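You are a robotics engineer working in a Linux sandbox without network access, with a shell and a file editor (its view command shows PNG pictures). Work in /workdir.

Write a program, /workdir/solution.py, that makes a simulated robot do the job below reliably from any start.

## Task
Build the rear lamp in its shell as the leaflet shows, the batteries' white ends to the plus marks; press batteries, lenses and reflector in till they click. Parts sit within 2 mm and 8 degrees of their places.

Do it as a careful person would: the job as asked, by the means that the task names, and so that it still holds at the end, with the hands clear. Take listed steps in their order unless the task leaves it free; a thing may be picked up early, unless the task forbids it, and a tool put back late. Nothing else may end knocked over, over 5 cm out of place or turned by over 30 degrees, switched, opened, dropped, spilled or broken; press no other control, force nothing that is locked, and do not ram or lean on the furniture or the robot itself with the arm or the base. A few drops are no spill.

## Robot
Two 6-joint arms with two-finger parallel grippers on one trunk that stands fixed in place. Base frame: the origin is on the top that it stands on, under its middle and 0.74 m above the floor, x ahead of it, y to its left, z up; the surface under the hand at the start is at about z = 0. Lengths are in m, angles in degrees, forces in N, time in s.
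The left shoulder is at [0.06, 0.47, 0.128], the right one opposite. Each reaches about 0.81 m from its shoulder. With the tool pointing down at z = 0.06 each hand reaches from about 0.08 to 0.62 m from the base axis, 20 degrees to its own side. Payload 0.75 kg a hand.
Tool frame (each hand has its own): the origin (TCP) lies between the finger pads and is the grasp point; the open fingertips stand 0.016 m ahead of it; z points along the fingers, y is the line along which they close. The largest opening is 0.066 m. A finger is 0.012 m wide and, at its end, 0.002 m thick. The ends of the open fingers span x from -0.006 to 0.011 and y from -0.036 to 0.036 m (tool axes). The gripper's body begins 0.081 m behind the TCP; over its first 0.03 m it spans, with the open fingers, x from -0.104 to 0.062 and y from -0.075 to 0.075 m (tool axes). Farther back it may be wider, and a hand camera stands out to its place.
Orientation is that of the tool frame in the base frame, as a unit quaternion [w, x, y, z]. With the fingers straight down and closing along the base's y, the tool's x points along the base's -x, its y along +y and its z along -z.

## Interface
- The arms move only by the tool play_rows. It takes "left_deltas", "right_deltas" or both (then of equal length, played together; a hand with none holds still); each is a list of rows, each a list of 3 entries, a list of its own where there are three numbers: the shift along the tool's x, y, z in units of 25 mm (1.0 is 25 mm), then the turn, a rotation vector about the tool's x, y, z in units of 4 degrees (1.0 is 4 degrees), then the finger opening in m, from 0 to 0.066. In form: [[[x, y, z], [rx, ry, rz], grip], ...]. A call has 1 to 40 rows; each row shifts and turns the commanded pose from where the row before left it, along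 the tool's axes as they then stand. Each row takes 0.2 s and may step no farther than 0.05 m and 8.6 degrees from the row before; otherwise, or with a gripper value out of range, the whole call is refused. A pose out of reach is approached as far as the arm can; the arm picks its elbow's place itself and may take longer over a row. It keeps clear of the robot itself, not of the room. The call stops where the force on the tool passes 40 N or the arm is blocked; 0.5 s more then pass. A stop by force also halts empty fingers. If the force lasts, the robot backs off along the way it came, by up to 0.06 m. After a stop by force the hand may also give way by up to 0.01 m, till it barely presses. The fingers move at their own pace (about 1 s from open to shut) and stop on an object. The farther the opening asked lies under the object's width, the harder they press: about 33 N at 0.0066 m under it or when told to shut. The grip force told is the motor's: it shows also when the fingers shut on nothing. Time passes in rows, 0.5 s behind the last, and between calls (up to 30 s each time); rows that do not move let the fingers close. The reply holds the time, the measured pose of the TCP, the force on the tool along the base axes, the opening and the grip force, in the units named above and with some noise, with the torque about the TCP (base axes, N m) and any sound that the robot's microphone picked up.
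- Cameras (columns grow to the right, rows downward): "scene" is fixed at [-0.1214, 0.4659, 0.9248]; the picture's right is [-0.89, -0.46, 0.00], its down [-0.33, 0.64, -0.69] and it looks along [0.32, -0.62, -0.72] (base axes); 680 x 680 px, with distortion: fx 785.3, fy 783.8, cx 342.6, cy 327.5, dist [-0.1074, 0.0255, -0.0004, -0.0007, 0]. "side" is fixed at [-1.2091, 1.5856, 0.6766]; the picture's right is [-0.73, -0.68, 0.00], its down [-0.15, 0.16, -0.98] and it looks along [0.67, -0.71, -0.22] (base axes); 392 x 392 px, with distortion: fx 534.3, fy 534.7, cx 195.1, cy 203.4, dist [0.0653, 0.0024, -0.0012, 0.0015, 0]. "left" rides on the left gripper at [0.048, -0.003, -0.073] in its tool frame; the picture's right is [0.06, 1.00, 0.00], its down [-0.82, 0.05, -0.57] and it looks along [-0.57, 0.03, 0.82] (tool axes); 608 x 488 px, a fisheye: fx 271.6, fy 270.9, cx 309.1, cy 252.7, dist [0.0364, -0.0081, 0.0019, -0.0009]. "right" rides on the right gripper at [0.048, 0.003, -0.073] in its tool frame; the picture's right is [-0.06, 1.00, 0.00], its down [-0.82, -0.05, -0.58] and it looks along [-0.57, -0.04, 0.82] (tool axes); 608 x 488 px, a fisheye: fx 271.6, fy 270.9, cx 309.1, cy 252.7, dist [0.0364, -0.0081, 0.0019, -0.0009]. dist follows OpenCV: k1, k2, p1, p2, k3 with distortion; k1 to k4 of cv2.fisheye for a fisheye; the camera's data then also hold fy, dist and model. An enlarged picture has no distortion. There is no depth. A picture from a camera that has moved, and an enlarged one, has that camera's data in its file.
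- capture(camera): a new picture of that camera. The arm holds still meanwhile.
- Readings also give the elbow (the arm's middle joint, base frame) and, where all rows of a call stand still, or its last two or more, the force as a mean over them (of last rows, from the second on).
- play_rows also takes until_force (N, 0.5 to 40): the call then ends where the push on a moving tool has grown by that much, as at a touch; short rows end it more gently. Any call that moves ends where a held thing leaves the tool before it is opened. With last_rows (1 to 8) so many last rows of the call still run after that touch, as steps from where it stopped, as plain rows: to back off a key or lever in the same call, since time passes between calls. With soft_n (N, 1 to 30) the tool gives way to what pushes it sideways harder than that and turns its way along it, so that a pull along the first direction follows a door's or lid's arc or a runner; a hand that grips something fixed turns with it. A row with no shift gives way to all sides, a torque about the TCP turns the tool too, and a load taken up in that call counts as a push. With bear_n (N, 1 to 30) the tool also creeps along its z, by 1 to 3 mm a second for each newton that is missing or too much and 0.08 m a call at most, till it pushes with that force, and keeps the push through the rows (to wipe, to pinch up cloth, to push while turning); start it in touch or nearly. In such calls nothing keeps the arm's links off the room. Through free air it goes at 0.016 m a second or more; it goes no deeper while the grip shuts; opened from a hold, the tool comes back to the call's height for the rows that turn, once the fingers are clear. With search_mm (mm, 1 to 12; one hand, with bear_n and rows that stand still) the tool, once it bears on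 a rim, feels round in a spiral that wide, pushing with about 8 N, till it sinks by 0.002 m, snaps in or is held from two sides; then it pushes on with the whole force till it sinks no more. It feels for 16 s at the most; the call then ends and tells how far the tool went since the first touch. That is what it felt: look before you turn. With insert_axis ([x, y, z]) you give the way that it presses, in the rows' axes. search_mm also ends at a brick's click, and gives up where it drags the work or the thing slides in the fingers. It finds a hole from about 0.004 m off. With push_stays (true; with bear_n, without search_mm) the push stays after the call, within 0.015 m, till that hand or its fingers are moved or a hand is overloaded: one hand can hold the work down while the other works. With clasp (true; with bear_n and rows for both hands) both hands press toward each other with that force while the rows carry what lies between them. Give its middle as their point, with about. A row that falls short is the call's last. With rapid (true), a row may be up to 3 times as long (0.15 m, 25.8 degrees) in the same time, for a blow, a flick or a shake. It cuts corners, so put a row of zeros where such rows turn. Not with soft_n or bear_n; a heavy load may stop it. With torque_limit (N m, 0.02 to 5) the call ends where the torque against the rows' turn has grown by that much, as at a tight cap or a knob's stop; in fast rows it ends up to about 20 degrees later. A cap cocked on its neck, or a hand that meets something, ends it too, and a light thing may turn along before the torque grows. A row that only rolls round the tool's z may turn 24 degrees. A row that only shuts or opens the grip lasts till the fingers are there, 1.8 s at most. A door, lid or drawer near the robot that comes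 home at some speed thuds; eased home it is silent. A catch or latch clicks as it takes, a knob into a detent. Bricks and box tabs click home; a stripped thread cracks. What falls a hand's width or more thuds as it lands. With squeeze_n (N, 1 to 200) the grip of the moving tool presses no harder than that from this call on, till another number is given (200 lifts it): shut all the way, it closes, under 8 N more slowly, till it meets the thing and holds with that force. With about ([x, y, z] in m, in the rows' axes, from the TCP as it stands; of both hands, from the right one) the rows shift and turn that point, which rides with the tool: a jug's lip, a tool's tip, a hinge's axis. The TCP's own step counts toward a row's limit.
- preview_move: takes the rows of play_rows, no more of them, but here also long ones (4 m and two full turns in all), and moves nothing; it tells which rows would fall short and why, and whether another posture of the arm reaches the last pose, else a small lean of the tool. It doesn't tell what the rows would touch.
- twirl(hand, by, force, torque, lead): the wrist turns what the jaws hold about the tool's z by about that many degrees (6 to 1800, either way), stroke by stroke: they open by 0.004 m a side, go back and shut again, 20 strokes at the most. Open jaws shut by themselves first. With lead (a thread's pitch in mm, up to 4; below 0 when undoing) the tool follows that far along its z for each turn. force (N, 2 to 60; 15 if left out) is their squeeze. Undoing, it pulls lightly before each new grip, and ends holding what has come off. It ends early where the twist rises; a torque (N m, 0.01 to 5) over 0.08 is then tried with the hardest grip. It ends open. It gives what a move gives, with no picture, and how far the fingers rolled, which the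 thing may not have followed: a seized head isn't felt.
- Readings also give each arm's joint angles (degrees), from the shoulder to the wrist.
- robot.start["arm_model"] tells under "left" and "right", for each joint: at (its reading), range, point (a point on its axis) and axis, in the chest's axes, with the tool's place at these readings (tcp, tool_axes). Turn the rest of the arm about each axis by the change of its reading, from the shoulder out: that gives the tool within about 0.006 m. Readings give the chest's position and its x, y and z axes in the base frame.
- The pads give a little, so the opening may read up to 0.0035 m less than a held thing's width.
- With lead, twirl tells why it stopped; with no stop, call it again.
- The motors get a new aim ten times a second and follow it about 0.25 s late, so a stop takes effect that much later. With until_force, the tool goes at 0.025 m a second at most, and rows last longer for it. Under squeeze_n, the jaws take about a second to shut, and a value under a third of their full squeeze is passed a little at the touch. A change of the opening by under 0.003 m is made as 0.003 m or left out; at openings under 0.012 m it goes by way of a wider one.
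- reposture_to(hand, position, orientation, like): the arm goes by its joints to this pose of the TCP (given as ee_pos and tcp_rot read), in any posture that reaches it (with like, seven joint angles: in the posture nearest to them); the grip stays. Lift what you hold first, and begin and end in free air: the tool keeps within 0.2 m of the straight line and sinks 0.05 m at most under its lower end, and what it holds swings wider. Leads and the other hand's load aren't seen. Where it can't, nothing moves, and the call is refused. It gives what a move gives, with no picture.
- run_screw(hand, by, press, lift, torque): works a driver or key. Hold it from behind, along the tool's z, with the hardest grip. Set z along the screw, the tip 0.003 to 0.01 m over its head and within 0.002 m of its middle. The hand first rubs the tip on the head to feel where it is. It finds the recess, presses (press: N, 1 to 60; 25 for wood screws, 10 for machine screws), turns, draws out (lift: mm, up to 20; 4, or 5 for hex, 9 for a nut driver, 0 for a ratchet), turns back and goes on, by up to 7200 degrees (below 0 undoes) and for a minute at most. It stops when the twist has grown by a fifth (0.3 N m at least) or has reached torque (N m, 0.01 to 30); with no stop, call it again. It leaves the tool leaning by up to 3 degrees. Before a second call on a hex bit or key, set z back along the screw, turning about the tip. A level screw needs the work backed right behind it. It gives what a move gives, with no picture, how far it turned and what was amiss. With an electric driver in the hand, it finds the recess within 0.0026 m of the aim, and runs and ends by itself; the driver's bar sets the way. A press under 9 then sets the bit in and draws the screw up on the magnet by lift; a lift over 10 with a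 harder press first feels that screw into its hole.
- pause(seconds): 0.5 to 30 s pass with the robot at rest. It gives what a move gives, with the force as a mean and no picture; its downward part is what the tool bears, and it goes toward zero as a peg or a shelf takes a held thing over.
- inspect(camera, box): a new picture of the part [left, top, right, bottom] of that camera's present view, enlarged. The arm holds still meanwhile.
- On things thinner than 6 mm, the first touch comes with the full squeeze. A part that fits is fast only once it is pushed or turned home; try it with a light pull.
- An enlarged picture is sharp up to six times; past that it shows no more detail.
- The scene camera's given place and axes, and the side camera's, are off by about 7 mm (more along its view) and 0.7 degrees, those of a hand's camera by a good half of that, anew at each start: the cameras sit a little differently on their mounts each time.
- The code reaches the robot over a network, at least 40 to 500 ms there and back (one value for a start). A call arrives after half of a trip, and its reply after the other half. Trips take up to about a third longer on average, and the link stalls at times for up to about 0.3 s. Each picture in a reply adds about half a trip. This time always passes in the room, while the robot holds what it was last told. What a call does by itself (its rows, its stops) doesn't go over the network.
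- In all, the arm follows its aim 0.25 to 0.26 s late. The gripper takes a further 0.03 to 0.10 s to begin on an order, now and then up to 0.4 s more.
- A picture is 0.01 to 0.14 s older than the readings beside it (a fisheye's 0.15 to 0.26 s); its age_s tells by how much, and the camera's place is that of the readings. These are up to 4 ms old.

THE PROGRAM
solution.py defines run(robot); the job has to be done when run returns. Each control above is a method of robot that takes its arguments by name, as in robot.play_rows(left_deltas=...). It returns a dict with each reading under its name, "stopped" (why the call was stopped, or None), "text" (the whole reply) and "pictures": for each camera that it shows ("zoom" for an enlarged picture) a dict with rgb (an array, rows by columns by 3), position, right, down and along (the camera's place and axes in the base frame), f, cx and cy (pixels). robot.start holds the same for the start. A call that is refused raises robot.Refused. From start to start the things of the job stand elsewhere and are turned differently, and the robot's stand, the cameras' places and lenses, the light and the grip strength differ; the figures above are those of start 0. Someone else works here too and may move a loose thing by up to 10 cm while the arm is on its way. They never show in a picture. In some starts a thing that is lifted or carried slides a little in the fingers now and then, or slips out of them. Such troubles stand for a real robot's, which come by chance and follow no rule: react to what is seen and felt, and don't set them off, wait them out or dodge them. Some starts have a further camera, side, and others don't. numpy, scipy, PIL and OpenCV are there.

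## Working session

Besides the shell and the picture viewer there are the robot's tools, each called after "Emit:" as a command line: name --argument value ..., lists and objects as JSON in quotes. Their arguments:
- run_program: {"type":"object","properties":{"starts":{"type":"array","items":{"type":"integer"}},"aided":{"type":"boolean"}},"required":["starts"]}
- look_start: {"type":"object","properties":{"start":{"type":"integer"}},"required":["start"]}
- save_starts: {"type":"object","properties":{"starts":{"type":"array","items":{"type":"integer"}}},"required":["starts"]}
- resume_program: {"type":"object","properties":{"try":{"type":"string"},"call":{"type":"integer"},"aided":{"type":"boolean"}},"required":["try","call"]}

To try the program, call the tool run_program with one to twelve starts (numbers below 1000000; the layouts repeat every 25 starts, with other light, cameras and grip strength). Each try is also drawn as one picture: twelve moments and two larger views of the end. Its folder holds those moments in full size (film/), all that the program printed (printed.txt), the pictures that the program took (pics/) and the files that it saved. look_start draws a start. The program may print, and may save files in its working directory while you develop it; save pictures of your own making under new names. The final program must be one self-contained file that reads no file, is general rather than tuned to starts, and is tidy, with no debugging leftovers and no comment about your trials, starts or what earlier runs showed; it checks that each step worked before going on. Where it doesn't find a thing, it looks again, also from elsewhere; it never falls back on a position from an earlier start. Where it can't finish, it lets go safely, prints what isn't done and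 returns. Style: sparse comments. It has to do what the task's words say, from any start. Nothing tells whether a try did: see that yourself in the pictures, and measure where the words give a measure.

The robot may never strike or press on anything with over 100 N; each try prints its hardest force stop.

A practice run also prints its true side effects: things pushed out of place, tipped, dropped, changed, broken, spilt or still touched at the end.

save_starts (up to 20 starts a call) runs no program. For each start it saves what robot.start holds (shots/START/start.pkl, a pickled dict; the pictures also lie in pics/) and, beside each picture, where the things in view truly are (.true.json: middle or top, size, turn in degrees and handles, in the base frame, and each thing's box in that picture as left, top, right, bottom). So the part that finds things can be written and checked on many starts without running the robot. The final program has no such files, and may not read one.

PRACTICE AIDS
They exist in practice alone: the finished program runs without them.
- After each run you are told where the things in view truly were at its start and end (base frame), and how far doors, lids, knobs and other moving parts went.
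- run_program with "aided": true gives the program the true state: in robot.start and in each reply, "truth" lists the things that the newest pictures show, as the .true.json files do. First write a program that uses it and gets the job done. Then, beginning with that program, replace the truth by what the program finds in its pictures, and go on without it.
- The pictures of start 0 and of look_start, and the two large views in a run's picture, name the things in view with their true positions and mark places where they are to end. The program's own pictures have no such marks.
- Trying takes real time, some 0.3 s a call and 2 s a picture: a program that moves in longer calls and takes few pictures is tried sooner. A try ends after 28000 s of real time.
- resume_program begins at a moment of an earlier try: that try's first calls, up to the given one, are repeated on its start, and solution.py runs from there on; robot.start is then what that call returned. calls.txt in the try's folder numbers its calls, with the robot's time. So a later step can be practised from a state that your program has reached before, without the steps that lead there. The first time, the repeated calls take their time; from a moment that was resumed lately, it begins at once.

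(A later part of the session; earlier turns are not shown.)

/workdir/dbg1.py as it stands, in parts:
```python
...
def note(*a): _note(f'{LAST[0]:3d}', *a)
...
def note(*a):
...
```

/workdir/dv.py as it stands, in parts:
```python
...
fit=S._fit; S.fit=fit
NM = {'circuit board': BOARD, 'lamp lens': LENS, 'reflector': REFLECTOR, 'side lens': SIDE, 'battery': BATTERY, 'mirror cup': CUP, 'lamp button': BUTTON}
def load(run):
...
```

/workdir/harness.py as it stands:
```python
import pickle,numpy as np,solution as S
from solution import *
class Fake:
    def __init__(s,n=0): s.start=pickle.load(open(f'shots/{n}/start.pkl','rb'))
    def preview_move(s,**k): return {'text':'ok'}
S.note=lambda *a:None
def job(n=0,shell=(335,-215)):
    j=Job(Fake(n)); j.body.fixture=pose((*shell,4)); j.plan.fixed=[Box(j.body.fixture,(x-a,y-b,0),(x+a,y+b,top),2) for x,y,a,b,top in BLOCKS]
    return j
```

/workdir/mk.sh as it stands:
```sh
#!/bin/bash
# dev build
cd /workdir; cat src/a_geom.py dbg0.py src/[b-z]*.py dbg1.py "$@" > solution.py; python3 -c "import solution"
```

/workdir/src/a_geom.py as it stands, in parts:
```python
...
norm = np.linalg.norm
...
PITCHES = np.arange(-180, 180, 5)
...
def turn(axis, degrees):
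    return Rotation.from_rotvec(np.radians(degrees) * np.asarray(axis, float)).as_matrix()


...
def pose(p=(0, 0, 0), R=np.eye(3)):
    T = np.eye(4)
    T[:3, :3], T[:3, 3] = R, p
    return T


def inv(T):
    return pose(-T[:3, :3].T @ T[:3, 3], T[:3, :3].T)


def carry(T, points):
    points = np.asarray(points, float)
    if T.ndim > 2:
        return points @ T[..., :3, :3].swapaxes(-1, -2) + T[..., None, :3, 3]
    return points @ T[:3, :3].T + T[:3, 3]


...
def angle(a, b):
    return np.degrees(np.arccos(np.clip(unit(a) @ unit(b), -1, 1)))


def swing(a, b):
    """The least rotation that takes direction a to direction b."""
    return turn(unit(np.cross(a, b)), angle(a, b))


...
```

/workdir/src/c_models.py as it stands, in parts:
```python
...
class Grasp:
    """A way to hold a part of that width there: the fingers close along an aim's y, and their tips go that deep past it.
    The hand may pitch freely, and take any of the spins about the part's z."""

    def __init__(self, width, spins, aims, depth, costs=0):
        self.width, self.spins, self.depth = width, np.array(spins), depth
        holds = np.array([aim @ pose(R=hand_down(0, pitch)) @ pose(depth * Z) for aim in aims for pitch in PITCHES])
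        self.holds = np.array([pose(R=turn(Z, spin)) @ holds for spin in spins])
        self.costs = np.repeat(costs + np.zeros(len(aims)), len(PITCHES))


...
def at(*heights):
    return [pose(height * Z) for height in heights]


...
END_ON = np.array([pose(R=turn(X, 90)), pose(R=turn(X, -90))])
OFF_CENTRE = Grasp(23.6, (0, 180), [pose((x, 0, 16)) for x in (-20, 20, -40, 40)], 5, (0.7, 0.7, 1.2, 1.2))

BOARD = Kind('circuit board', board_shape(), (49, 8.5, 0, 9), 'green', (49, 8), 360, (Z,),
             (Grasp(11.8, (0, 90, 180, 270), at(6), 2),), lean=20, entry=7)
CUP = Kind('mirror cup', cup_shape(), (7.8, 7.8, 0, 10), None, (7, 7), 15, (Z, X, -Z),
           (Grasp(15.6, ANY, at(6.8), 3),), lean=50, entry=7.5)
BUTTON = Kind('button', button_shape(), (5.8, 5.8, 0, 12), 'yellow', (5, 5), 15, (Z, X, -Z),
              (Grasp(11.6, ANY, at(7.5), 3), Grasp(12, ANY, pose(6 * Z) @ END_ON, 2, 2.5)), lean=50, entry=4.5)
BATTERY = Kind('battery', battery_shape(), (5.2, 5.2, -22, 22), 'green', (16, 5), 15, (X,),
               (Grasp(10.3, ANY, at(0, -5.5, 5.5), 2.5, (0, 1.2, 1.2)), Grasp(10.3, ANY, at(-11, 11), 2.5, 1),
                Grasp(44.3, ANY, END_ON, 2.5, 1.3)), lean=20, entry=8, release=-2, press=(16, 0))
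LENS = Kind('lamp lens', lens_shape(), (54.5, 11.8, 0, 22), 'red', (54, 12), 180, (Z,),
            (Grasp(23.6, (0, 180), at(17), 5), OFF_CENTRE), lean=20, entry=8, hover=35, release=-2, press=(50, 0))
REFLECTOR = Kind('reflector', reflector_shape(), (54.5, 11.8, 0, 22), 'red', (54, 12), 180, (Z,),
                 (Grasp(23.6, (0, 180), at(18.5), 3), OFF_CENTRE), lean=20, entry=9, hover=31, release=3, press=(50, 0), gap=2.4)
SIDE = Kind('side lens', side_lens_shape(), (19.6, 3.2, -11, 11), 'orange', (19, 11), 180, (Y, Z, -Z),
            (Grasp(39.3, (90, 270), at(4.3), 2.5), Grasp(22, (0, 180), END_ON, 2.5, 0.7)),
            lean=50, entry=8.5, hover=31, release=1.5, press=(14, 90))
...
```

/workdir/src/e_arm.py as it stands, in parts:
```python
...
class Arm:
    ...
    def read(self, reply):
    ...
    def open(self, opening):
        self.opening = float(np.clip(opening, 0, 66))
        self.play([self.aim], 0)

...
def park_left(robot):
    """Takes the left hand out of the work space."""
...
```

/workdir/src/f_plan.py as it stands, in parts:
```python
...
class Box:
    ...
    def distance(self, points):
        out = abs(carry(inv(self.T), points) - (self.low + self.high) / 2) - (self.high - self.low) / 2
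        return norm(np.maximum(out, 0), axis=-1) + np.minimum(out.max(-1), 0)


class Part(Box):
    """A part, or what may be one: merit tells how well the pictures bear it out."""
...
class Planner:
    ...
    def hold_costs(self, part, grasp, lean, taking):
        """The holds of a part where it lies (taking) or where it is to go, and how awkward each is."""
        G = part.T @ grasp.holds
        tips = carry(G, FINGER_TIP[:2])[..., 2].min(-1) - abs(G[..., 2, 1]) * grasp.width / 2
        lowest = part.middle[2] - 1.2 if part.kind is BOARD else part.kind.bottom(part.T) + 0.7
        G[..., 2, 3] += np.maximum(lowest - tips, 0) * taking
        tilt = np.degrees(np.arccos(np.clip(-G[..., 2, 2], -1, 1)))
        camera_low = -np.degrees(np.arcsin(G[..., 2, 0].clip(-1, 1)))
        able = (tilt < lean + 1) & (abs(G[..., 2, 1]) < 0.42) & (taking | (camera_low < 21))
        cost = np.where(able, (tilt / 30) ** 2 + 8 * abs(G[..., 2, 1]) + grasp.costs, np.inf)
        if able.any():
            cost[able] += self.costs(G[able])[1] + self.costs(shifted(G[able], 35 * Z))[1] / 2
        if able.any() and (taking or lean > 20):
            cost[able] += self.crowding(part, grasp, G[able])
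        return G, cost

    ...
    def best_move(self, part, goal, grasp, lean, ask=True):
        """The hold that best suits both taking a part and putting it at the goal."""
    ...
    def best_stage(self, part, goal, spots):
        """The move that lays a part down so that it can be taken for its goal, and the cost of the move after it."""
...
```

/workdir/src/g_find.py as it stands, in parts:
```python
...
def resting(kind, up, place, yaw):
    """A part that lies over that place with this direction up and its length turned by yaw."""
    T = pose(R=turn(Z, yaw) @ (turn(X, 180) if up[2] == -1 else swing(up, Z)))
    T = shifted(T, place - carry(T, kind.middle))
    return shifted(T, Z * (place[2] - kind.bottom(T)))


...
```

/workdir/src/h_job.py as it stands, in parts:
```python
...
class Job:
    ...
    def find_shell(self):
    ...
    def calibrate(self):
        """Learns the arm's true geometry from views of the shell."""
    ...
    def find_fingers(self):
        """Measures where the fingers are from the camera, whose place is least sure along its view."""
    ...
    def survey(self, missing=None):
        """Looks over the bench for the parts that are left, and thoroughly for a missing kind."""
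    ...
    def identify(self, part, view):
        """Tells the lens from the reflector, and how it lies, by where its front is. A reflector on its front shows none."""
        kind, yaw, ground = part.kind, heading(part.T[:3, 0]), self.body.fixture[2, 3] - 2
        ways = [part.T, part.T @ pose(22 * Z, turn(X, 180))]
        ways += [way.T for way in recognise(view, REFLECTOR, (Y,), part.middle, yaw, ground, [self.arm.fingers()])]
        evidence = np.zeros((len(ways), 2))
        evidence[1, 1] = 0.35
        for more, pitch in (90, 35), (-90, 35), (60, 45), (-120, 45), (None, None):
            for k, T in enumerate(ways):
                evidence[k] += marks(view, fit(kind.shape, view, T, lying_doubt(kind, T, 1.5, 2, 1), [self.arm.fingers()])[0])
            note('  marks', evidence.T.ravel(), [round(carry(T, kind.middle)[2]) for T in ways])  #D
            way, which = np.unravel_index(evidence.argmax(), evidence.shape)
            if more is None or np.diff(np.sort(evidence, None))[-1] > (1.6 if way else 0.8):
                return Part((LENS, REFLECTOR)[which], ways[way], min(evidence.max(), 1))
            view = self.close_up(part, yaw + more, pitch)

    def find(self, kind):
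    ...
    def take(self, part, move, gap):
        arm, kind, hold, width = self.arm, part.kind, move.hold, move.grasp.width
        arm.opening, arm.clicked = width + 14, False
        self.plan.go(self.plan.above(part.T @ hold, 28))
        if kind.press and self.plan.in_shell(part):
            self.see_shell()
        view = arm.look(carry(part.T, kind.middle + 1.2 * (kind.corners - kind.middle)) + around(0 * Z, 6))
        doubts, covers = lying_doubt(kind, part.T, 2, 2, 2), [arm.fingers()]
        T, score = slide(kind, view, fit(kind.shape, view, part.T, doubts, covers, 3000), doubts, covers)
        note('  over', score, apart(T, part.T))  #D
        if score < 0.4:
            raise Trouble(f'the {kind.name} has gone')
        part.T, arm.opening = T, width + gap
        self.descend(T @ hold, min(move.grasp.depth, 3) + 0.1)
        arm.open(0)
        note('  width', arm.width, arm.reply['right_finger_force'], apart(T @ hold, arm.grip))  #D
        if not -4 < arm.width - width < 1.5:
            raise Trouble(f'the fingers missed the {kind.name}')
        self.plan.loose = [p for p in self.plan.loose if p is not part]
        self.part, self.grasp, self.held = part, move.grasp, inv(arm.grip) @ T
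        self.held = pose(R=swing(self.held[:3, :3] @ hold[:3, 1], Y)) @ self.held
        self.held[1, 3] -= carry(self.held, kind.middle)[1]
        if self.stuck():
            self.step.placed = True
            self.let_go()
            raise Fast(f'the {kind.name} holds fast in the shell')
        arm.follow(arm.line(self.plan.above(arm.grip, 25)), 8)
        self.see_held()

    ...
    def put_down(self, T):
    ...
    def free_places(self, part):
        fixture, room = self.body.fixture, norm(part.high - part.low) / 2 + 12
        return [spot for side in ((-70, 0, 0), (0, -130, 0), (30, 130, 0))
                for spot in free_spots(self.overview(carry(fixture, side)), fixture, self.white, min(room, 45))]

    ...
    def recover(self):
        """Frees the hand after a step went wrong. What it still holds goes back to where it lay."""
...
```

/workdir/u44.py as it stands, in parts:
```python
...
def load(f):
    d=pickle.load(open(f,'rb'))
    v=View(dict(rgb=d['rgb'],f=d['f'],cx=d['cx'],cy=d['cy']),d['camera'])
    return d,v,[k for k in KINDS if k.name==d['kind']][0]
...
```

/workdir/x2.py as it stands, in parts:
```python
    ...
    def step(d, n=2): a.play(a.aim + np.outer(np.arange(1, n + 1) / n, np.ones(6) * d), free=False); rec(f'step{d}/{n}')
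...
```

```bash
cd /workdir; cat > plantest.py <<'E'
import sys,pickle,time
from harness import *
P=pickle.load(open('layouts.pkl','rb')); rng=np.random.default_rng(int(sys.argv[1]))
names={BOARD:'circuit board',CUP:'mirror cup',BUTTON:'lamp button',BATTERY:'battery',LENS:'lamp lens',REFLECTOR:'reflector',SIDE:'side lens'}
t0=time.time()
for kind,name in names.items():
    bad=[];n=0;hard=0
    while n<40:
        shell=[(330,-210),(330,-210),(330,-260),(280,-260),(280,-210),(380,-210),(330,-160)][rng.integers(7)]
        j=job(0,shell); a=np.array(P[name])[:,:2]*1000; p=a[rng.integers(len(a))]+rng.normal(size=2)*30; yaw=rng.uniform(0,360)
        T=resting(kind,kind.rests[0],np.r_[p,2],yaw); pts=carry(T,kind.corners); part=Part(kind,T)
        edge=np.concatenate([np.linspace(pts[i],pts[k],9) for i in range(8) for k in range(i)])
        if ((abs(edge[:,0]-shell[0])<45)&(abs(edge[:,1]-shell[1])<85)).any() or edge[:,0].max()>shell[0]+185 or norm(edge[:,:2]-(60,-470),axis=1).min()<105 or norm(edge[:,:2],axis=1).min()<105: continue
        if min(b.distance(edge).min() for b in j.plan.fixed)<1: continue
        n+=1; step=[s for s in j.steps if s.kind is kind][rng.integers(1+(kind in (CUP,BATTERY,SIDE)))]
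        for s in j.steps[:j.steps.index(step)]: s.placed=True
        goal=j.plan.shell@step.seat; c=j.plan.best_move(part,goal,kind.grasps[0],kind.lean).cost
        if c>5.5:
            spots=[np.r_[shell,4]+d for d in ((-90,0,0),(70,-130,0),(80,130,0))]
            m,after=j.plan.best_stage(part,goal,spots); hard+=1
            if not np.isfinite(min(c,m.cost+after)): bad.append((shell,p.round().tolist(),round(yaw)))
    print(name,'staged',hard,'infeasible',bad,round(time.time()-t0),flush=True)
E
(python3 plantest.py 1 > p1.txt 2>&1 & python3 plantest.py 2 > p2.txt 2>&1; wait); cat p1.txt p2.txt
```

```text
circuit board staged 0 infeasible [] 1
mirror cup staged 0 infeasible [] 8
lamp button staged 0 infeasible [] 16
battery staged 1 infeasible [] 40
lamp lens staged 0 infeasible [] 41
reflector staged 1 infeasible [] 46
side lens staged 33 infeasible [] 92
circuit board staged 0 infeasible [] 1
mirror cup staged 0 infeasible [] 8
lamp button staged 0 infeasible [] 16
battery staged 1 infeasible [] 43
lamp lens staged 3 infeasible [((380, -210), [466.0, -17.0], 313), ((280, -210), [442.0, -72.0], 262)] 63
reflector staged 1 infeasible [] 67
side lens staged 27 infeasible [] 106
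```

```bash
cd /workdir; cat > plantest2.py <<'E'
import sys,pickle,time
from harness import *
P=pickle.load(open('layouts.pkl','rb'))
print(sorted(np.round(norm(np.array(P['lamp lens']+P['reflector'])[:,:2]*1000-(60,-470),axis=1)).tolist())[-10:])
kind=LENS; shell=(330,-210)
j=job(0,shell); step=j.steps[6]
for s in j.steps[:6]: s.placed=True
goal=j.plan.shell@step.seat
az=52
for r in (560,580,600,620,640,660,680):
    row=[]
    for rel in range(0,180,15):
        p=np.array((60,-470))+r*np.array((np.cos(np.radians(az)),np.sin(np.radians(az))))
        part=Part(kind,resting(kind,Z,np.r_[p,2],az+rel))
        row.append(min(j.plan.best_move(part,resting(kind,Z,np.r_[240,-210,4],y),g,50,False).cost for g in kind.grasps for y in (0,90)))
    print(r,np.round(row,1),flush=True)
E
python3 plantest2.py; sed -n 20,45p src/a_geom.py
```

```text
[518.0, 521.0, 523.0, 528.0, 529.0, 549.0, 557.0, 568.0, 577.0, 615.0]
560 [0.1 0.1 0.1 0.1 0.1 0.1 0.2 0.1 0.1 0.1 0.1 0.1]
580 [0.2 0.2 0.2 0.2 0.4 1.1 2.4 1.  0.4 0.2 0.2 0.2]
600 [0.5 0.5 0.5 0.7 1.5 4.9 inf 3.8 1.2 0.7 0.5 0.5]
620 [ 0.9  0.9  1.   1.9  5.5  inf  inf 11.8  2.7  1.4  0.9  0.9]
640 [1.7 1.4 2.1 inf inf inf inf inf 5.4 2.3 1.5 1.4]
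660 [3.1 2.4 4.6 inf inf inf inf inf 9.8 3.9 2.3 2. ]
680 [4.1 4.  inf inf inf inf inf inf inf 5.9 3.6 2.8]

# For each joint: a middling angle, the lag from friction, the droop, the least step worth making, and N m a degree.
READY = np.array([0.0, -5, 95, 0, 90, 0])
PLAY = np.array([0.12, 0.72, 0.32, 0.14, 0.12, 0.15])
SAG = np.array([0, 0.8, -0.2, -0.4, 0.1, 0])
FINE = np.array([0.04, 0.05, 0.05, 0.08, 0.08, 0.15])
STIFFNESS = np.array([3, 4, 4, 2, 2.6, 1])
STRETCHED, FOLDED = 55.0, 130.0

# The hand's shape, measured from the point between its fingertips.
FINGERTIPS = (3.8, 0, 16)
FINGER_TIP = np.array([(5.15, -0.1, 0), (-5.15, -0.1, 0), (-5.15, 1.5, 0), (5.15, 1.5, 0)])
FINGER_TAPER = np.array([(0.22, 0.075, -1), (-0.36, 0.095, -1), (-0.36, 0.36, -1), (0.21, 0.42, -1)])
CAMERA = np.array([44.0, 0, -88.5])
BULK = np.array([(x, y * side, z) for side in (-1, 1) for x, y, z in (
    (62, 21, -97), (50, 21, -85), (70, 21, -125), (15, 75, -97), (-15, 75, -97),
    (-60, 21, -120), (-108, 21, -127), (-129, 21, -166), (0, 40, -215))], float)
OUTLINE = np.r_[BULK, [(x, y * side, z) for side in (-1, 1) for x, y, z in (
    (0, 28, 0), (0, 46, -40), (0, 48, -97), (-35, 0, -97), (0, 40, -150))]]

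# The height to travel at, and the places on the bench to look at.
TRAVEL = 60.0
MIDDLE = np.array([290.0, -210])
SURVEY = MIDDLE + [(0, 0), (0, 190), (-150, 150), (-150, -30), (-40, -190), (140, -200), (140, 0), (130, 190)]
OUTSKIRTS = MIDDLE + [(40, -320), (-190, 60), (-70, 310), (90, 300)]
```

```bash
cd /workdir; python3 - <<'E'
def sub(f,a,b):
    s=open(f).read(); assert s.count(a)==1,(f,a,s.count(a)); open(f,'w').write(s.replace(a,b))
sub('src/c_models.py','''    The hand may pitch freely, and take any of the spins about the part's z."""

    def __init__(self, width, spins, aims, depth, costs=0):
        self.width, self.spins, self.depth = width, np.array(spins), depth
''','''    The hand may pitch freely, and take any of the spins about the part's z. Fingers that close askew turn the part."""

    def __init__(self, width, spins, aims, depth, costs=0, skew=0):
        self.width, self.spins, self.depth, self.skew = width, np.array(spins), depth, skew
''')
sub('src/c_models.py','''OFF_CENTRE = Grasp(23.6, (0, 180), [pose((x, 0, 16)) for x in (-20, 20, -40, 40)], 5, (0.7, 0.7, 1.2, 1.2))
''','''FETCHING = (Grasp(23.6, (0, 180), [pose((x, 0, 16)) for x in (-20, 20, -40, 40)], 5, (0.7, 0.7, 1.2, 1.2)),
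            *(Grasp(23.6, (0, 180), at(16), 5, 2.5, skew) for skew in (-40, 40)))
''')
sub('src/c_models.py',"at(17), 5), OFF_CENTRE)","at(17), 5), *FETCHING)")
sub('src/c_models.py',"at(18.5), 3), OFF_CENTRE)","at(18.5), 3), *FETCHING)")
sub('src/f_plan.py',"        G = part.T @ grasp.holds\n","        G = part.T @ pose(R=turn(Z, grasp.skew * taking)) @ grasp.holds\n")
sub('src/h_job.py','''        arm, kind, hold, width = self.arm, part.kind, move.hold, move.grasp.width
''','''        arm, kind, hold, width, skew = self.arm, part.kind, move.hold, move.grasp.width, move.grasp.skew
''')
sub('src/h_job.py','''        part.T, arm.opening = T, width + gap
''','''        part.T, arm.opening = T @ pose(R=turn(Z, skew)), width + gap + 0.7 * abs(skew)
''')
sub('src/h_job.py','''        self.part, self.grasp, self.held = part, move.grasp, inv(arm.grip) @ T
        self.held = pose(R=swing(self.held[:3, :3] @ hold[:3, 1], Y)) @ self.held
''','''        self.part, self.grasp = part, move.grasp
        self.held = pose(R=swing((inv(arm.grip) @ T @ hold)[:3, 1], Y)) @ inv(arm.grip) @ part.T
''')
E
cat > x16.py <<'E'


_build = Job.build
def build(self):
    park_left(self.robot); self.find_shell(); self.calibrate(); self.find_fingers(); self.survey()
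    for step in self.steps[6:8]:
        self.step, kind = step, step.kind
        keep = kind.grasps
        for n in range(3):
            try:
                part = self.find(kind)
                spots = self.free_places(part)
                T = resting(kind, Z, spots[0], 90)
                g = keep[2 + (n + (kind is LENS)) % 2]
                g2 = Grasp(23.6, (0, 180), at(16), 5, 0, g.skew)
                if n: g2.costs = np.where(abs(abs(np.array(PITCHES)) - 35) < 8, 0, 9)
                move = min((self.plan.best_move(part, resting(kind, Z, s, y), g2, 50, False) for s in spots for y in range(0, 360, 30)), key=lambda m: m.cost)
                move = self.plan.best_move(part, move.end, g2, 50)
                note('SKEW', kind.name, part.middle, g.skew, move.cost, angle((part.T @ move.hold)[:3, 2], -Z))
                self.take(part, move, 7); self.put_down(move.end)
            except Trouble as t:
                note('TROUBLE', t); self.recover()
Job.build = build
E
./mk.sh x16.py; python3 plantest2.py
```

```text
[518.0, 521.0, 523.0, 528.0, 529.0, 549.0, 557.0, 568.0, 577.0, 615.0]
560 [0.1 0.1 0.1 0.1 0.1 0.1 0.2 0.1 0.1 0.1 0.1 0.1]
580 [0.2 0.2 0.2 0.2 0.4 1.1 2.4 1.  0.4 0.2 0.2 0.2]
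600 [0.5 0.5 0.5 0.7 1.5 4.9 5.8 3.8 1.2 0.7 0.5 0.5]
620 [0.9 0.9 1.  1.9 5.5 6.2 6.6 6.  2.7 1.4 0.9 0.9]
640 [1.7 1.4 2.1 6.7 6.5 7.8 8.  6.7 5.4 2.3 1.5 1.4]
660 [ 3.1  2.4  4.6  8.2  7.8  inf 10.   7.8  7.   3.9  2.3  2. ]
680 [ 4.1  4.   7.9  9.2  inf  inf 14.2  9.   7.8  5.9  3.6  2.8]
```

Emit:
run_program --starts '[3,4]'

```text
start 3: the program ran to its end; ended at 495 s after 247 calls; force stops 0; side effects: none; picture: runs/061_start3/film.png
truly, at the start (base frame, m): circuit board middle [0.217, -0.177, 0.01], turned 11.0 degrees; mirror cup middle [0.272, -0.503, 0.005], turned -94.0 degrees; mirror cup middle [0.14, -0.242, 0.005], turned 171.0 degrees; lamp button middle [0.176, -0.027, 0.006], turned 91.0 degrees; battery middle [0.218, -0.355, 0.014], turned -90.0 degrees; side lens middle [0.096, -0.131, 0.003], turned -174.0 degrees; battery middle [0.257, -0.247, 0.009], turned -119.0 degrees; side lens middle [0.245, -0.119, 0.007], turned -3.0 degrees; lamp lens middle [0.431, 0.021, 0.016], turned -139.0 degrees; reflector middle [0.38, -0.41, 0.015], turned -63.0 degrees; scrap tray middle [0.295, 0.082, 0.011], turned -90.0 degrees; thumb nut middle [0.277, 0.188, 0.013], turned -90.0 degrees; worn jockey wheel middle [0.47, 0.053, 0.003], turned -90.0 degrees; lamp shell middle [0.33, -0.21, 0.012], turned -90.0 degrees; thumb nut middle [0.222, 0.188, 0.013], turned -90.0 degrees; worn jockey wheel middle [0.47, 0.115, 0.003], turned -90.0 degrees
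truly, at the end (base frame, m): circuit board middle [0.217, -0.177, 0.01], turned 11.0 degrees; mirror cup middle [0.272, -0.503, 0.005], turned -94.0 degrees; mirror cup middle [0.14, -0.242, 0.005], turned 171.0 degrees; lamp button middle [0.176, -0.027, 0.006], turned 91.0 degrees; battery middle [0.218, -0.355, 0.014], turned -90.0 degrees; side lens middle [0.096, -0.131, 0.003], turned -174.0 degrees; battery middle [0.257, -0.247, 0.009], turned -119.0 degrees; side lens middle [0.245, -0.119, 0.007], turned -3.0 degrees; lamp lens middle [0.405, -0.07, 0.015], turned -179.0 degrees; reflector middle [0.419, -0.32, 0.015], turned -120.0 degrees; lamp shell middle [0.33, -0.21, 0.012], turned -90.0 degrees; new jockey wheel middle [0.238, 0.355, 0.015], turned -90.0 degrees; new jockey wheel middle [0.238, 0.27, 0.015], turned -90.0 degrees; leaflet middle [0.605, -0.224, 0.133], turned -87.0 degrees; thumb nut middle [0.277, 0.188, 0.013], turned -90.0 degrees; scrap tray middle [0.295, 0.082, 0.011], turned -90.0 degrees
The rear lamp is built.

start 4: the program ran to its end; ended at 571 s after 250 calls; force stops 0; side effects: none; picture: runs/061_start4/film.png
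truly, at the start (base frame, m): circuit board middle [0.232, -0.092, 0.018], turned 78.0 degrees; mirror cup middle [0.128, -0.049, 0.005], turned -144.0 degrees; mirror cup middle [0.136, -0.097, 0.005], turned 41.0 degrees; lamp button middle [0.414, -0.373, 0.01], turned -170.0 degrees; battery middle [0.22, -0.287, 0.009], turned -99.0 degrees; side lens middle [0.428, -0.178, 0.007], turned -60.0 degrees; battery middle [0.262, -0.355, 0.014], turned -90.0 degrees; side lens middle [0.419, -0.319, 0.007], turned 28.0 degrees; lamp lens middle [0.393, -0.033, 0.015], turned 40.0 degrees; reflector middle [0.345, -0.376, 0.015], turned 58.0 degrees; new jockey wheel middle [0.238, 0.355, 0.015], turned -90.0 degrees; lamp shell middle [0.33, -0.21, 0.012], turned -90.0 degrees; cage plate middle [0.44, 0.222, 0.014], turned -90.0 degrees; new jockey wheel middle [0.238, 0.27, 0.015], turned -90.0 degrees; leaflet middle [0.629, 0.25, 0.133], turned -90.0 degrees; thumb nut middle [0.277, 0.188, 0.013], turned -90.0 degrees
truly, at the end (base frame, m): circuit board middle [0.232, -0.092, 0.018], turned 78.0 degrees; mirror cup middle [0.128, -0.049, 0.005], turned -144.0 degrees; mirror cup middle [0.136, -0.097, 0.005], turned 41.0 degrees; lamp button middle [0.414, -0.373, 0.01], turned -170.0 degrees; battery middle [0.22, -0.287, 0.009], turned -99.0 degrees; side lens middle [0.428, -0.178, 0.007], turned -60.0 degrees; battery middle [0.262, -0.355, 0.014], turned -90.0 degrees; side lens middle [0.419, -0.319, 0.007], turned 28.0 degrees; lamp lens middle [0.244, -0.213, 0.015], turned -149.0 degrees; reflector middle [0.407, -0.071, 0.015], turned 0.0 degrees; lamp shell middle [0.331, -0.21, 0.012], turned -90.0 degrees; leaflet middle [0.607, -0.235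, 0.133], turned -86.0 degrees; new jockey wheel middle [0.238, 0.355, 0.015], turned -90.0 degrees; scrap tray middle [0.295, 0.082, 0.011], turned -90.0 degrees; worn jockey wheel middle [0.47, 0.053, 0.003], turned -90.0 degrees; cage plate middle [0.44, 0.222, 0.014], turned -90.0 degrees
The rear lamp is built.
```

```bash
cd /workdir; grep "SKEW\|width\|TROUBLE\|held" runs/061_start*/log.txt | cut -c1-220 | head -60; cat x16.py
```

```text
runs/061_start3/log.txt: 19 SKEW lamp lens [435.25  13.94  16.87] 40 0.68 16.78
runs/061_start3/log.txt: 20   width 22.90 32.90 [-0.33 -0.4  -2.48 -0.02  0.12 -0.16]
runs/061_start3/log.txt: 21   held 0.71 [-0.69 -0.09  0.13  0.34  0.17  0.21]
runs/061_start3/log.txt: 21   held 0.71 [-0.69 -0.09  0.13  0.34  0.17  0.21]
runs/061_start3/log.txt: 21   held 0.71 [-0.69 -0.09  0.13  0.34  0.17  0.21]
runs/061_start3/log.txt: 22   held 0.71 [ 0.11 -0.19 -0.12  0.49 -0.01 -0.01]
runs/061_start3/log.txt: 22   held 0.71 [ 0.11 -0.19 -0.12  0.49 -0.01 -0.01]
runs/061_start3/log.txt: 22   held 0.71 [ 0.11 -0.19 -0.12  0.49 -0.01 -0.01]
runs/061_start3/log.txt: 23 SKEW lamp lens [414.09 -89.46  15.9 ] -40 2.09 29.31
runs/061_start3/log.txt: 24   width 22.90 32.70 [ 0.33  0.3   1.36  0.14  0.02 -0.05]
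runs/061_start3/log.txt: 25   held 0.66 [ 1.91  0.02  0.17  0.41  0.68 -0.91]
runs/061_start3/log.txt: 25   held 0.66 [ 1.91  0.03  0.16  0.41  0.66 -0.92]
runs/061_start3/log.txt: 25   held 0.66 [ 1.91  0.03  0.16  0.41  0.67 -0.91]
runs/061_start3/log.txt: 26   held 0.70 [-0.04  0.02  0.07 -0.05  0.01  0.04]
runs/061_start3/log.txt: 26   held 0.70 [-0.04  0.02  0.07 -0.05  0.01  0.04]
runs/061_start3/log.txt: 26   held 0.70 [-0.04  0.02  0.07 -0.05  0.01  0.04]
runs/061_start3/log.txt: 27 SKEW lamp lens [ 416.79 -331.69   14.87] 40 2.19 29.42
runs/061_start3/log.txt: 28   width 23.20 32.30 [-0.38 -0.23  0.16 -0.28 -0.1  -0.06]
runs/061_start3/log.txt: 29   held 0.72 [-0.99 -0.16 -1.93 -0.61 -0.87  1.73]
runs/061_start3/log.txt: 29   held 0.71 [-0.99 -0.15 -1.95 -0.63 -0.86  1.73]
runs/061_start3/log.txt: 29   held 0.71 [-0.99 -0.15 -1.95 -0.63 -0.86  1.73]
runs/061_start3/log.txt: 30   held 0.63 [-0.11  0.01  0.07 -0.1   0.11 -0.03]
runs/061_start3/log.txt: 30   held 0.63 [-0.11  0.01  0.07 -0.1   0.11 -0.03]
runs/061_start3/log.txt: 30   held 0.63 [-0.11  0.01  0.07 -0.1   0.11 -0.03]
runs/061_start3/log.txt: 31 SKEW reflector [ 378.33 -417.36   16.12] -40 0.23 1.80
runs/061_start3/log.txt: 32   width 22.90 33.00 [-0.3  -0.47 -0.09 -0.21  0.23 -0.03]
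runs/061_start3/log.txt: 33   held 0.55 [ 0.12 -0.07  0.74  0.51  0.05  0.  ]
runs/061_start3/log.txt: 33   held 0.56 [ 0.11 -0.07  0.83  0.52 -0.01  0.01]
runs/061_start3/log.txt: 33   held 0.66 [ 2.49  0.01 -0.13  0.37 -0.89 -0.02]
runs/061_start3/log.txt: 34   held 0.68 [-0.52 -0.07  0.72 -0.09 -0.31  0.13]
runs/061_start3/log.txt: 34   held 0.72 [-1.14 -0.08  0.91 -0.12  0.13  0.14]
runs/061_start3/log.txt: 34   held 0.72 [-1.14 -0.08  0.92 -0.11  0.13  0.14]
runs/061_start3/log.txt: 35 SKEW reflector [ 414.8  -332.69   14.32] 40 3.40 30.65
runs/061_start3/log.txt: 36   width 22.90 33.30 [ 1.46 -2.08  0.88  0.02 -0.08 -0.55]
runs/061_start3/log.txt: 37   held 0.61 [ 0.49  0.05  0.65 -0.3  -0.32  0.34]
runs/061_start3/log.txt: 37   held 0.65 [ 1.96  0.12 -0.1  -0.29 -0.18  0.24]
runs/061_start3/log.txt: 37   held 0.65 [ 1.97  0.12 -0.1  -0.29 -0.2   0.24]
runs/061_start3/log.txt: 38   held 0.65 [-0.11 -0.07 -0.19  0.01  0.92 -0.06]
runs/061_start3/log.txt: 38   held 0.65 [-0.13 -0.07 -0.22 -0.    1.06 -0.06]
runs/061_start3/log.txt: 38   held 0.65 [-0.13 -0.07 -0.23 -0.    1.09 -0.06]
runs/061_start3/log.txt: 39 SKEW reflector [ 325.95 -398.56   15.68] -40 2.62 30.20
runs/061_start3/log.txt: 40   width 23.20 33.00 [ 0.61  0.29  0.66  0.12 -0.04 -0.1 ]
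runs/061_start3/log.txt: 41   held 0.49 [-0.07  0.02 -0.01  0.25  0.48 -1.08]
runs/061_start3/log.txt: 41   held 0.49 [-0.07  0.02 -0.03  0.24  0.52 -1.08]
runs/061_start3/log.txt: 41   held 0.69 [ 4.95 -0.01  2.83  0.02  0.59 -1.18]
runs/061_start3/log.txt: 42   held 0.71 [-0.04  0.18 -0.03 -0.31  0.52 -0.11]
runs/061_start3/log.txt: 42   held 0.71 [-0.05  0.18 -0.04 -0.31  0.59 -0.11]
runs/061_start3/log.txt: 42   held 0.71 [-0.05  0.18 -0.04 -0.31  0.59 -0.11]
runs/061_start4/log.txt: 19 SKEW lamp lens [402.7  -39.06  15.39] 40 0.05 0.46
runs/061_start4/log.txt: 20   width 23.20 31.10 [-0.59 -0.7  -1.01 -0.25  0.12 -0.34]
runs/061_start4/log.txt: 21   held 0.42 [ 1.29 -0.3   0.77 -0.08  1.16 -1.69]
runs/061_start4/log.txt: 21   held 0.62 [ 4.36 -0.37  0.91 -0.12  1.74 -1.64]
runs/061_start4/log.txt: 21   held 0.62 [ 4.35 -0.37  0.9  -0.12  1.72 -1.64]
runs/061_start4/log.txt: 22   held 0.54 [-0.49  0.05 -0.86 -0.02 -2.19 -0.09]
runs/061_start4/log.txt: 22   held 0.59 [-1.78 -0.04  0.21  0.17 -2.56 -0.13]
runs/061_start4/log.txt: 22   held 0.54 [-0.49  0.07 -1.05 -0.04 -2.12 -0.09]
runs/061_start4/log.txt: 24 SKEW lamp lens [ 251.64 -219.36   13.35] -40 2.03 28.95
runs/061_start4/log.txt: 25   width 22.90 31.00 [-0.24 -1.3   0.87  0.14  0.03  0.08]
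runs/061_start4/log.txt: 26   held 0.52 [-1.09 -0.28 -0.62 -0.47  2.15  1.45]
runs/061_start4/log.txt: 26   held 0.58 [-0.9  -0.16 -2.27 -0.63  0.59  1.33]


_build = Job.build
def build(self):
    park_left(self.robot); self.find_shell(); self.calibrate(); self.find_fingers(); self.survey()
    for step in self.steps[6:8]:
        self.step, kind = step, step.kind
        keep = kind.grasps
        for n in range(3):
            try:
                part = self.find(kind)
                spots = self.free_places(part)
                T = resting(kind, Z, spots[0], 90)
                g = keep[2 + (n + (kind is LENS)) % 2]
                g2 = Grasp(23.6, (0, 180), at(16), 5, 0, g.skew)
                if n: g2.costs = np.where(abs(abs(np.array(PITCHES)) - 35) < 8, 0, 9)
                move = min((self.plan.best_move(part, resting(kind, Z, s, y), g2, 50, False) for s in spots for y in range(0, 360, 30)), key=lambda m: m.cost)
                move = self.plan.best_move(part, move.end, g2, 50)
                note('SKEW', kind.name, part.middle, g.skew, move.cost, angle((part.T @ move.hold)[:3, 2], -Z))
                self.take(part, move, 7); self.put_down(move.end)
            except Trouble as t:
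                note('TROUBLE', t); self.recover()
Job.build = build
```

```bash
cd /workdir; grep -c TROUBLE runs/061_start*/log.txt; mkdir -p old/src_1100 && cp src/*.py old/src_1100/; ./mk.sh; wc -l solution.py; cat final.sh; cat lg.py
```

```text
runs/061_start3/log.txt:0
runs/061_start4/log.txt:0
1935 solution.py
#!/bin/bash
cd /workdir; cat src/*.py | grep -v '  #D$' > solution.py
python3 -c "import solution" && grep -n "note(\|TRUTH\|KIN\b\|\.reply\|finish(\|#D" solution.py
python3 - <<'P'
import ast,re,collections
s=open('solution.py').read(); t=ast.parse(s)
words=collections.Counter(re.findall(r'[A-Za-z_]\w*',s))
names={n.name for n in ast.walk(t) if isinstance(n,(ast.FunctionDef,ast.ClassDef))}|{n.id for n in ast.walk(t) if isinstance(n,ast.Name)}|{n.attr for n in ast.walk(t) if isinstance(n,ast.Attribute) and isinstance(n.ctx,ast.Store)}|{a.asname or a.name for n in ast.walk(t) if isinstance(n,(ast.Import,ast.ImportFrom)) for a in n.names}
import builtins
print('once:',[n for n in names if words[n]==1 and not hasattr(builtins,n)])
for f in ast.walk(t):
    if isinstance(f,ast.FunctionDef):
        st={n.id for n in ast.walk(f) if isinstance(n,ast.Name) and isinstance(n.ctx,ast.Store)}|{a.arg for a in f.args.args}
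        ld={n.id for n in ast.walk(f) if isinstance(n,ast.Name) and isinstance(n.ctx,ast.Load)}
        if st-ld-{'_','self'}: print('unused',f.name,st-ld-{'_','self'})
print('lines',s.count('\n'),'longest',max(map(len,s.split('\n'))),'over130',sum(len(l)>130 for l in s.split('\n')))
P
import sys,re,glob,numpy as np
for run in sys.argv[1:]:
  for f in sorted(glob.glob(f'runs/{run}*/log.txt')):
    L=open(f).read().split('\n'); print('==',f.split('/')[1])
    def sc(key): return [float(l.split(key)[1].split()[0]) for l in L if f'  {key} ' in l]
    line=''
    for l in L:
        t=l[4:]
        if 'REPLY' in t and re.fullmatch(r"\s*REPLY \['stops so far[^']*'\] None",t): continue
        if ' cost ' in t: line+=f"\n {l[:3]} {t.split('[')[0].strip()} c{t.split('cost ')[1].split()[0]} t{t.split('tilt ')[1][:2]}"
        elif 'TROUBLE' in t: line+=f' !!{l[:3]} {t[8:]}!!'
        elif 'REPLY' in t: line+=' snap' if 'snap' in t else ' <'+t.strip()[6:110]+'>'
        elif t.startswith('  engaged'): line+=' e%.1f'%max(map(float,re.findall(r'-?[\d.]+',t.split(']')[0])))
        elif t.startswith('  tight'): line+=' TIGHT '+t.split('tight')[1].strip()[:28]
        elif t.startswith('  restage'): line+=' restage '+' '.join(t.split()[1:3])
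        elif t.startswith('  width'): line+=' w'+t.split()[1][:4]
        elif t.startswith('  over'): line+=' o'+t.split()[1][1:]
        elif t.startswith('  ways'): line+=' ?' if '(' in t else ' x'
        elif t.startswith('  preview'): line+=' pv'+('!' if 'would fall' in t else '')
        elif t.startswith("END") or "ODD" in t: line+=" "+t.strip()
        elif t.startswith("  shell"): line+="."
    print(line.replace('\n',' |'))
    print('   shell',np.percentile(sc('shell'),[0,10,50]).round(2),'fitted',np.percentile(sc('fitted') or [0],[0,10,50]).round(2),'held',np.percentile(sc('held') or [0],[0,10,50]).round(2),'fingers',[l.split()[2] for l in L if 'fingers 0' in l], 'low',sum('   low' in l for l in L))
```

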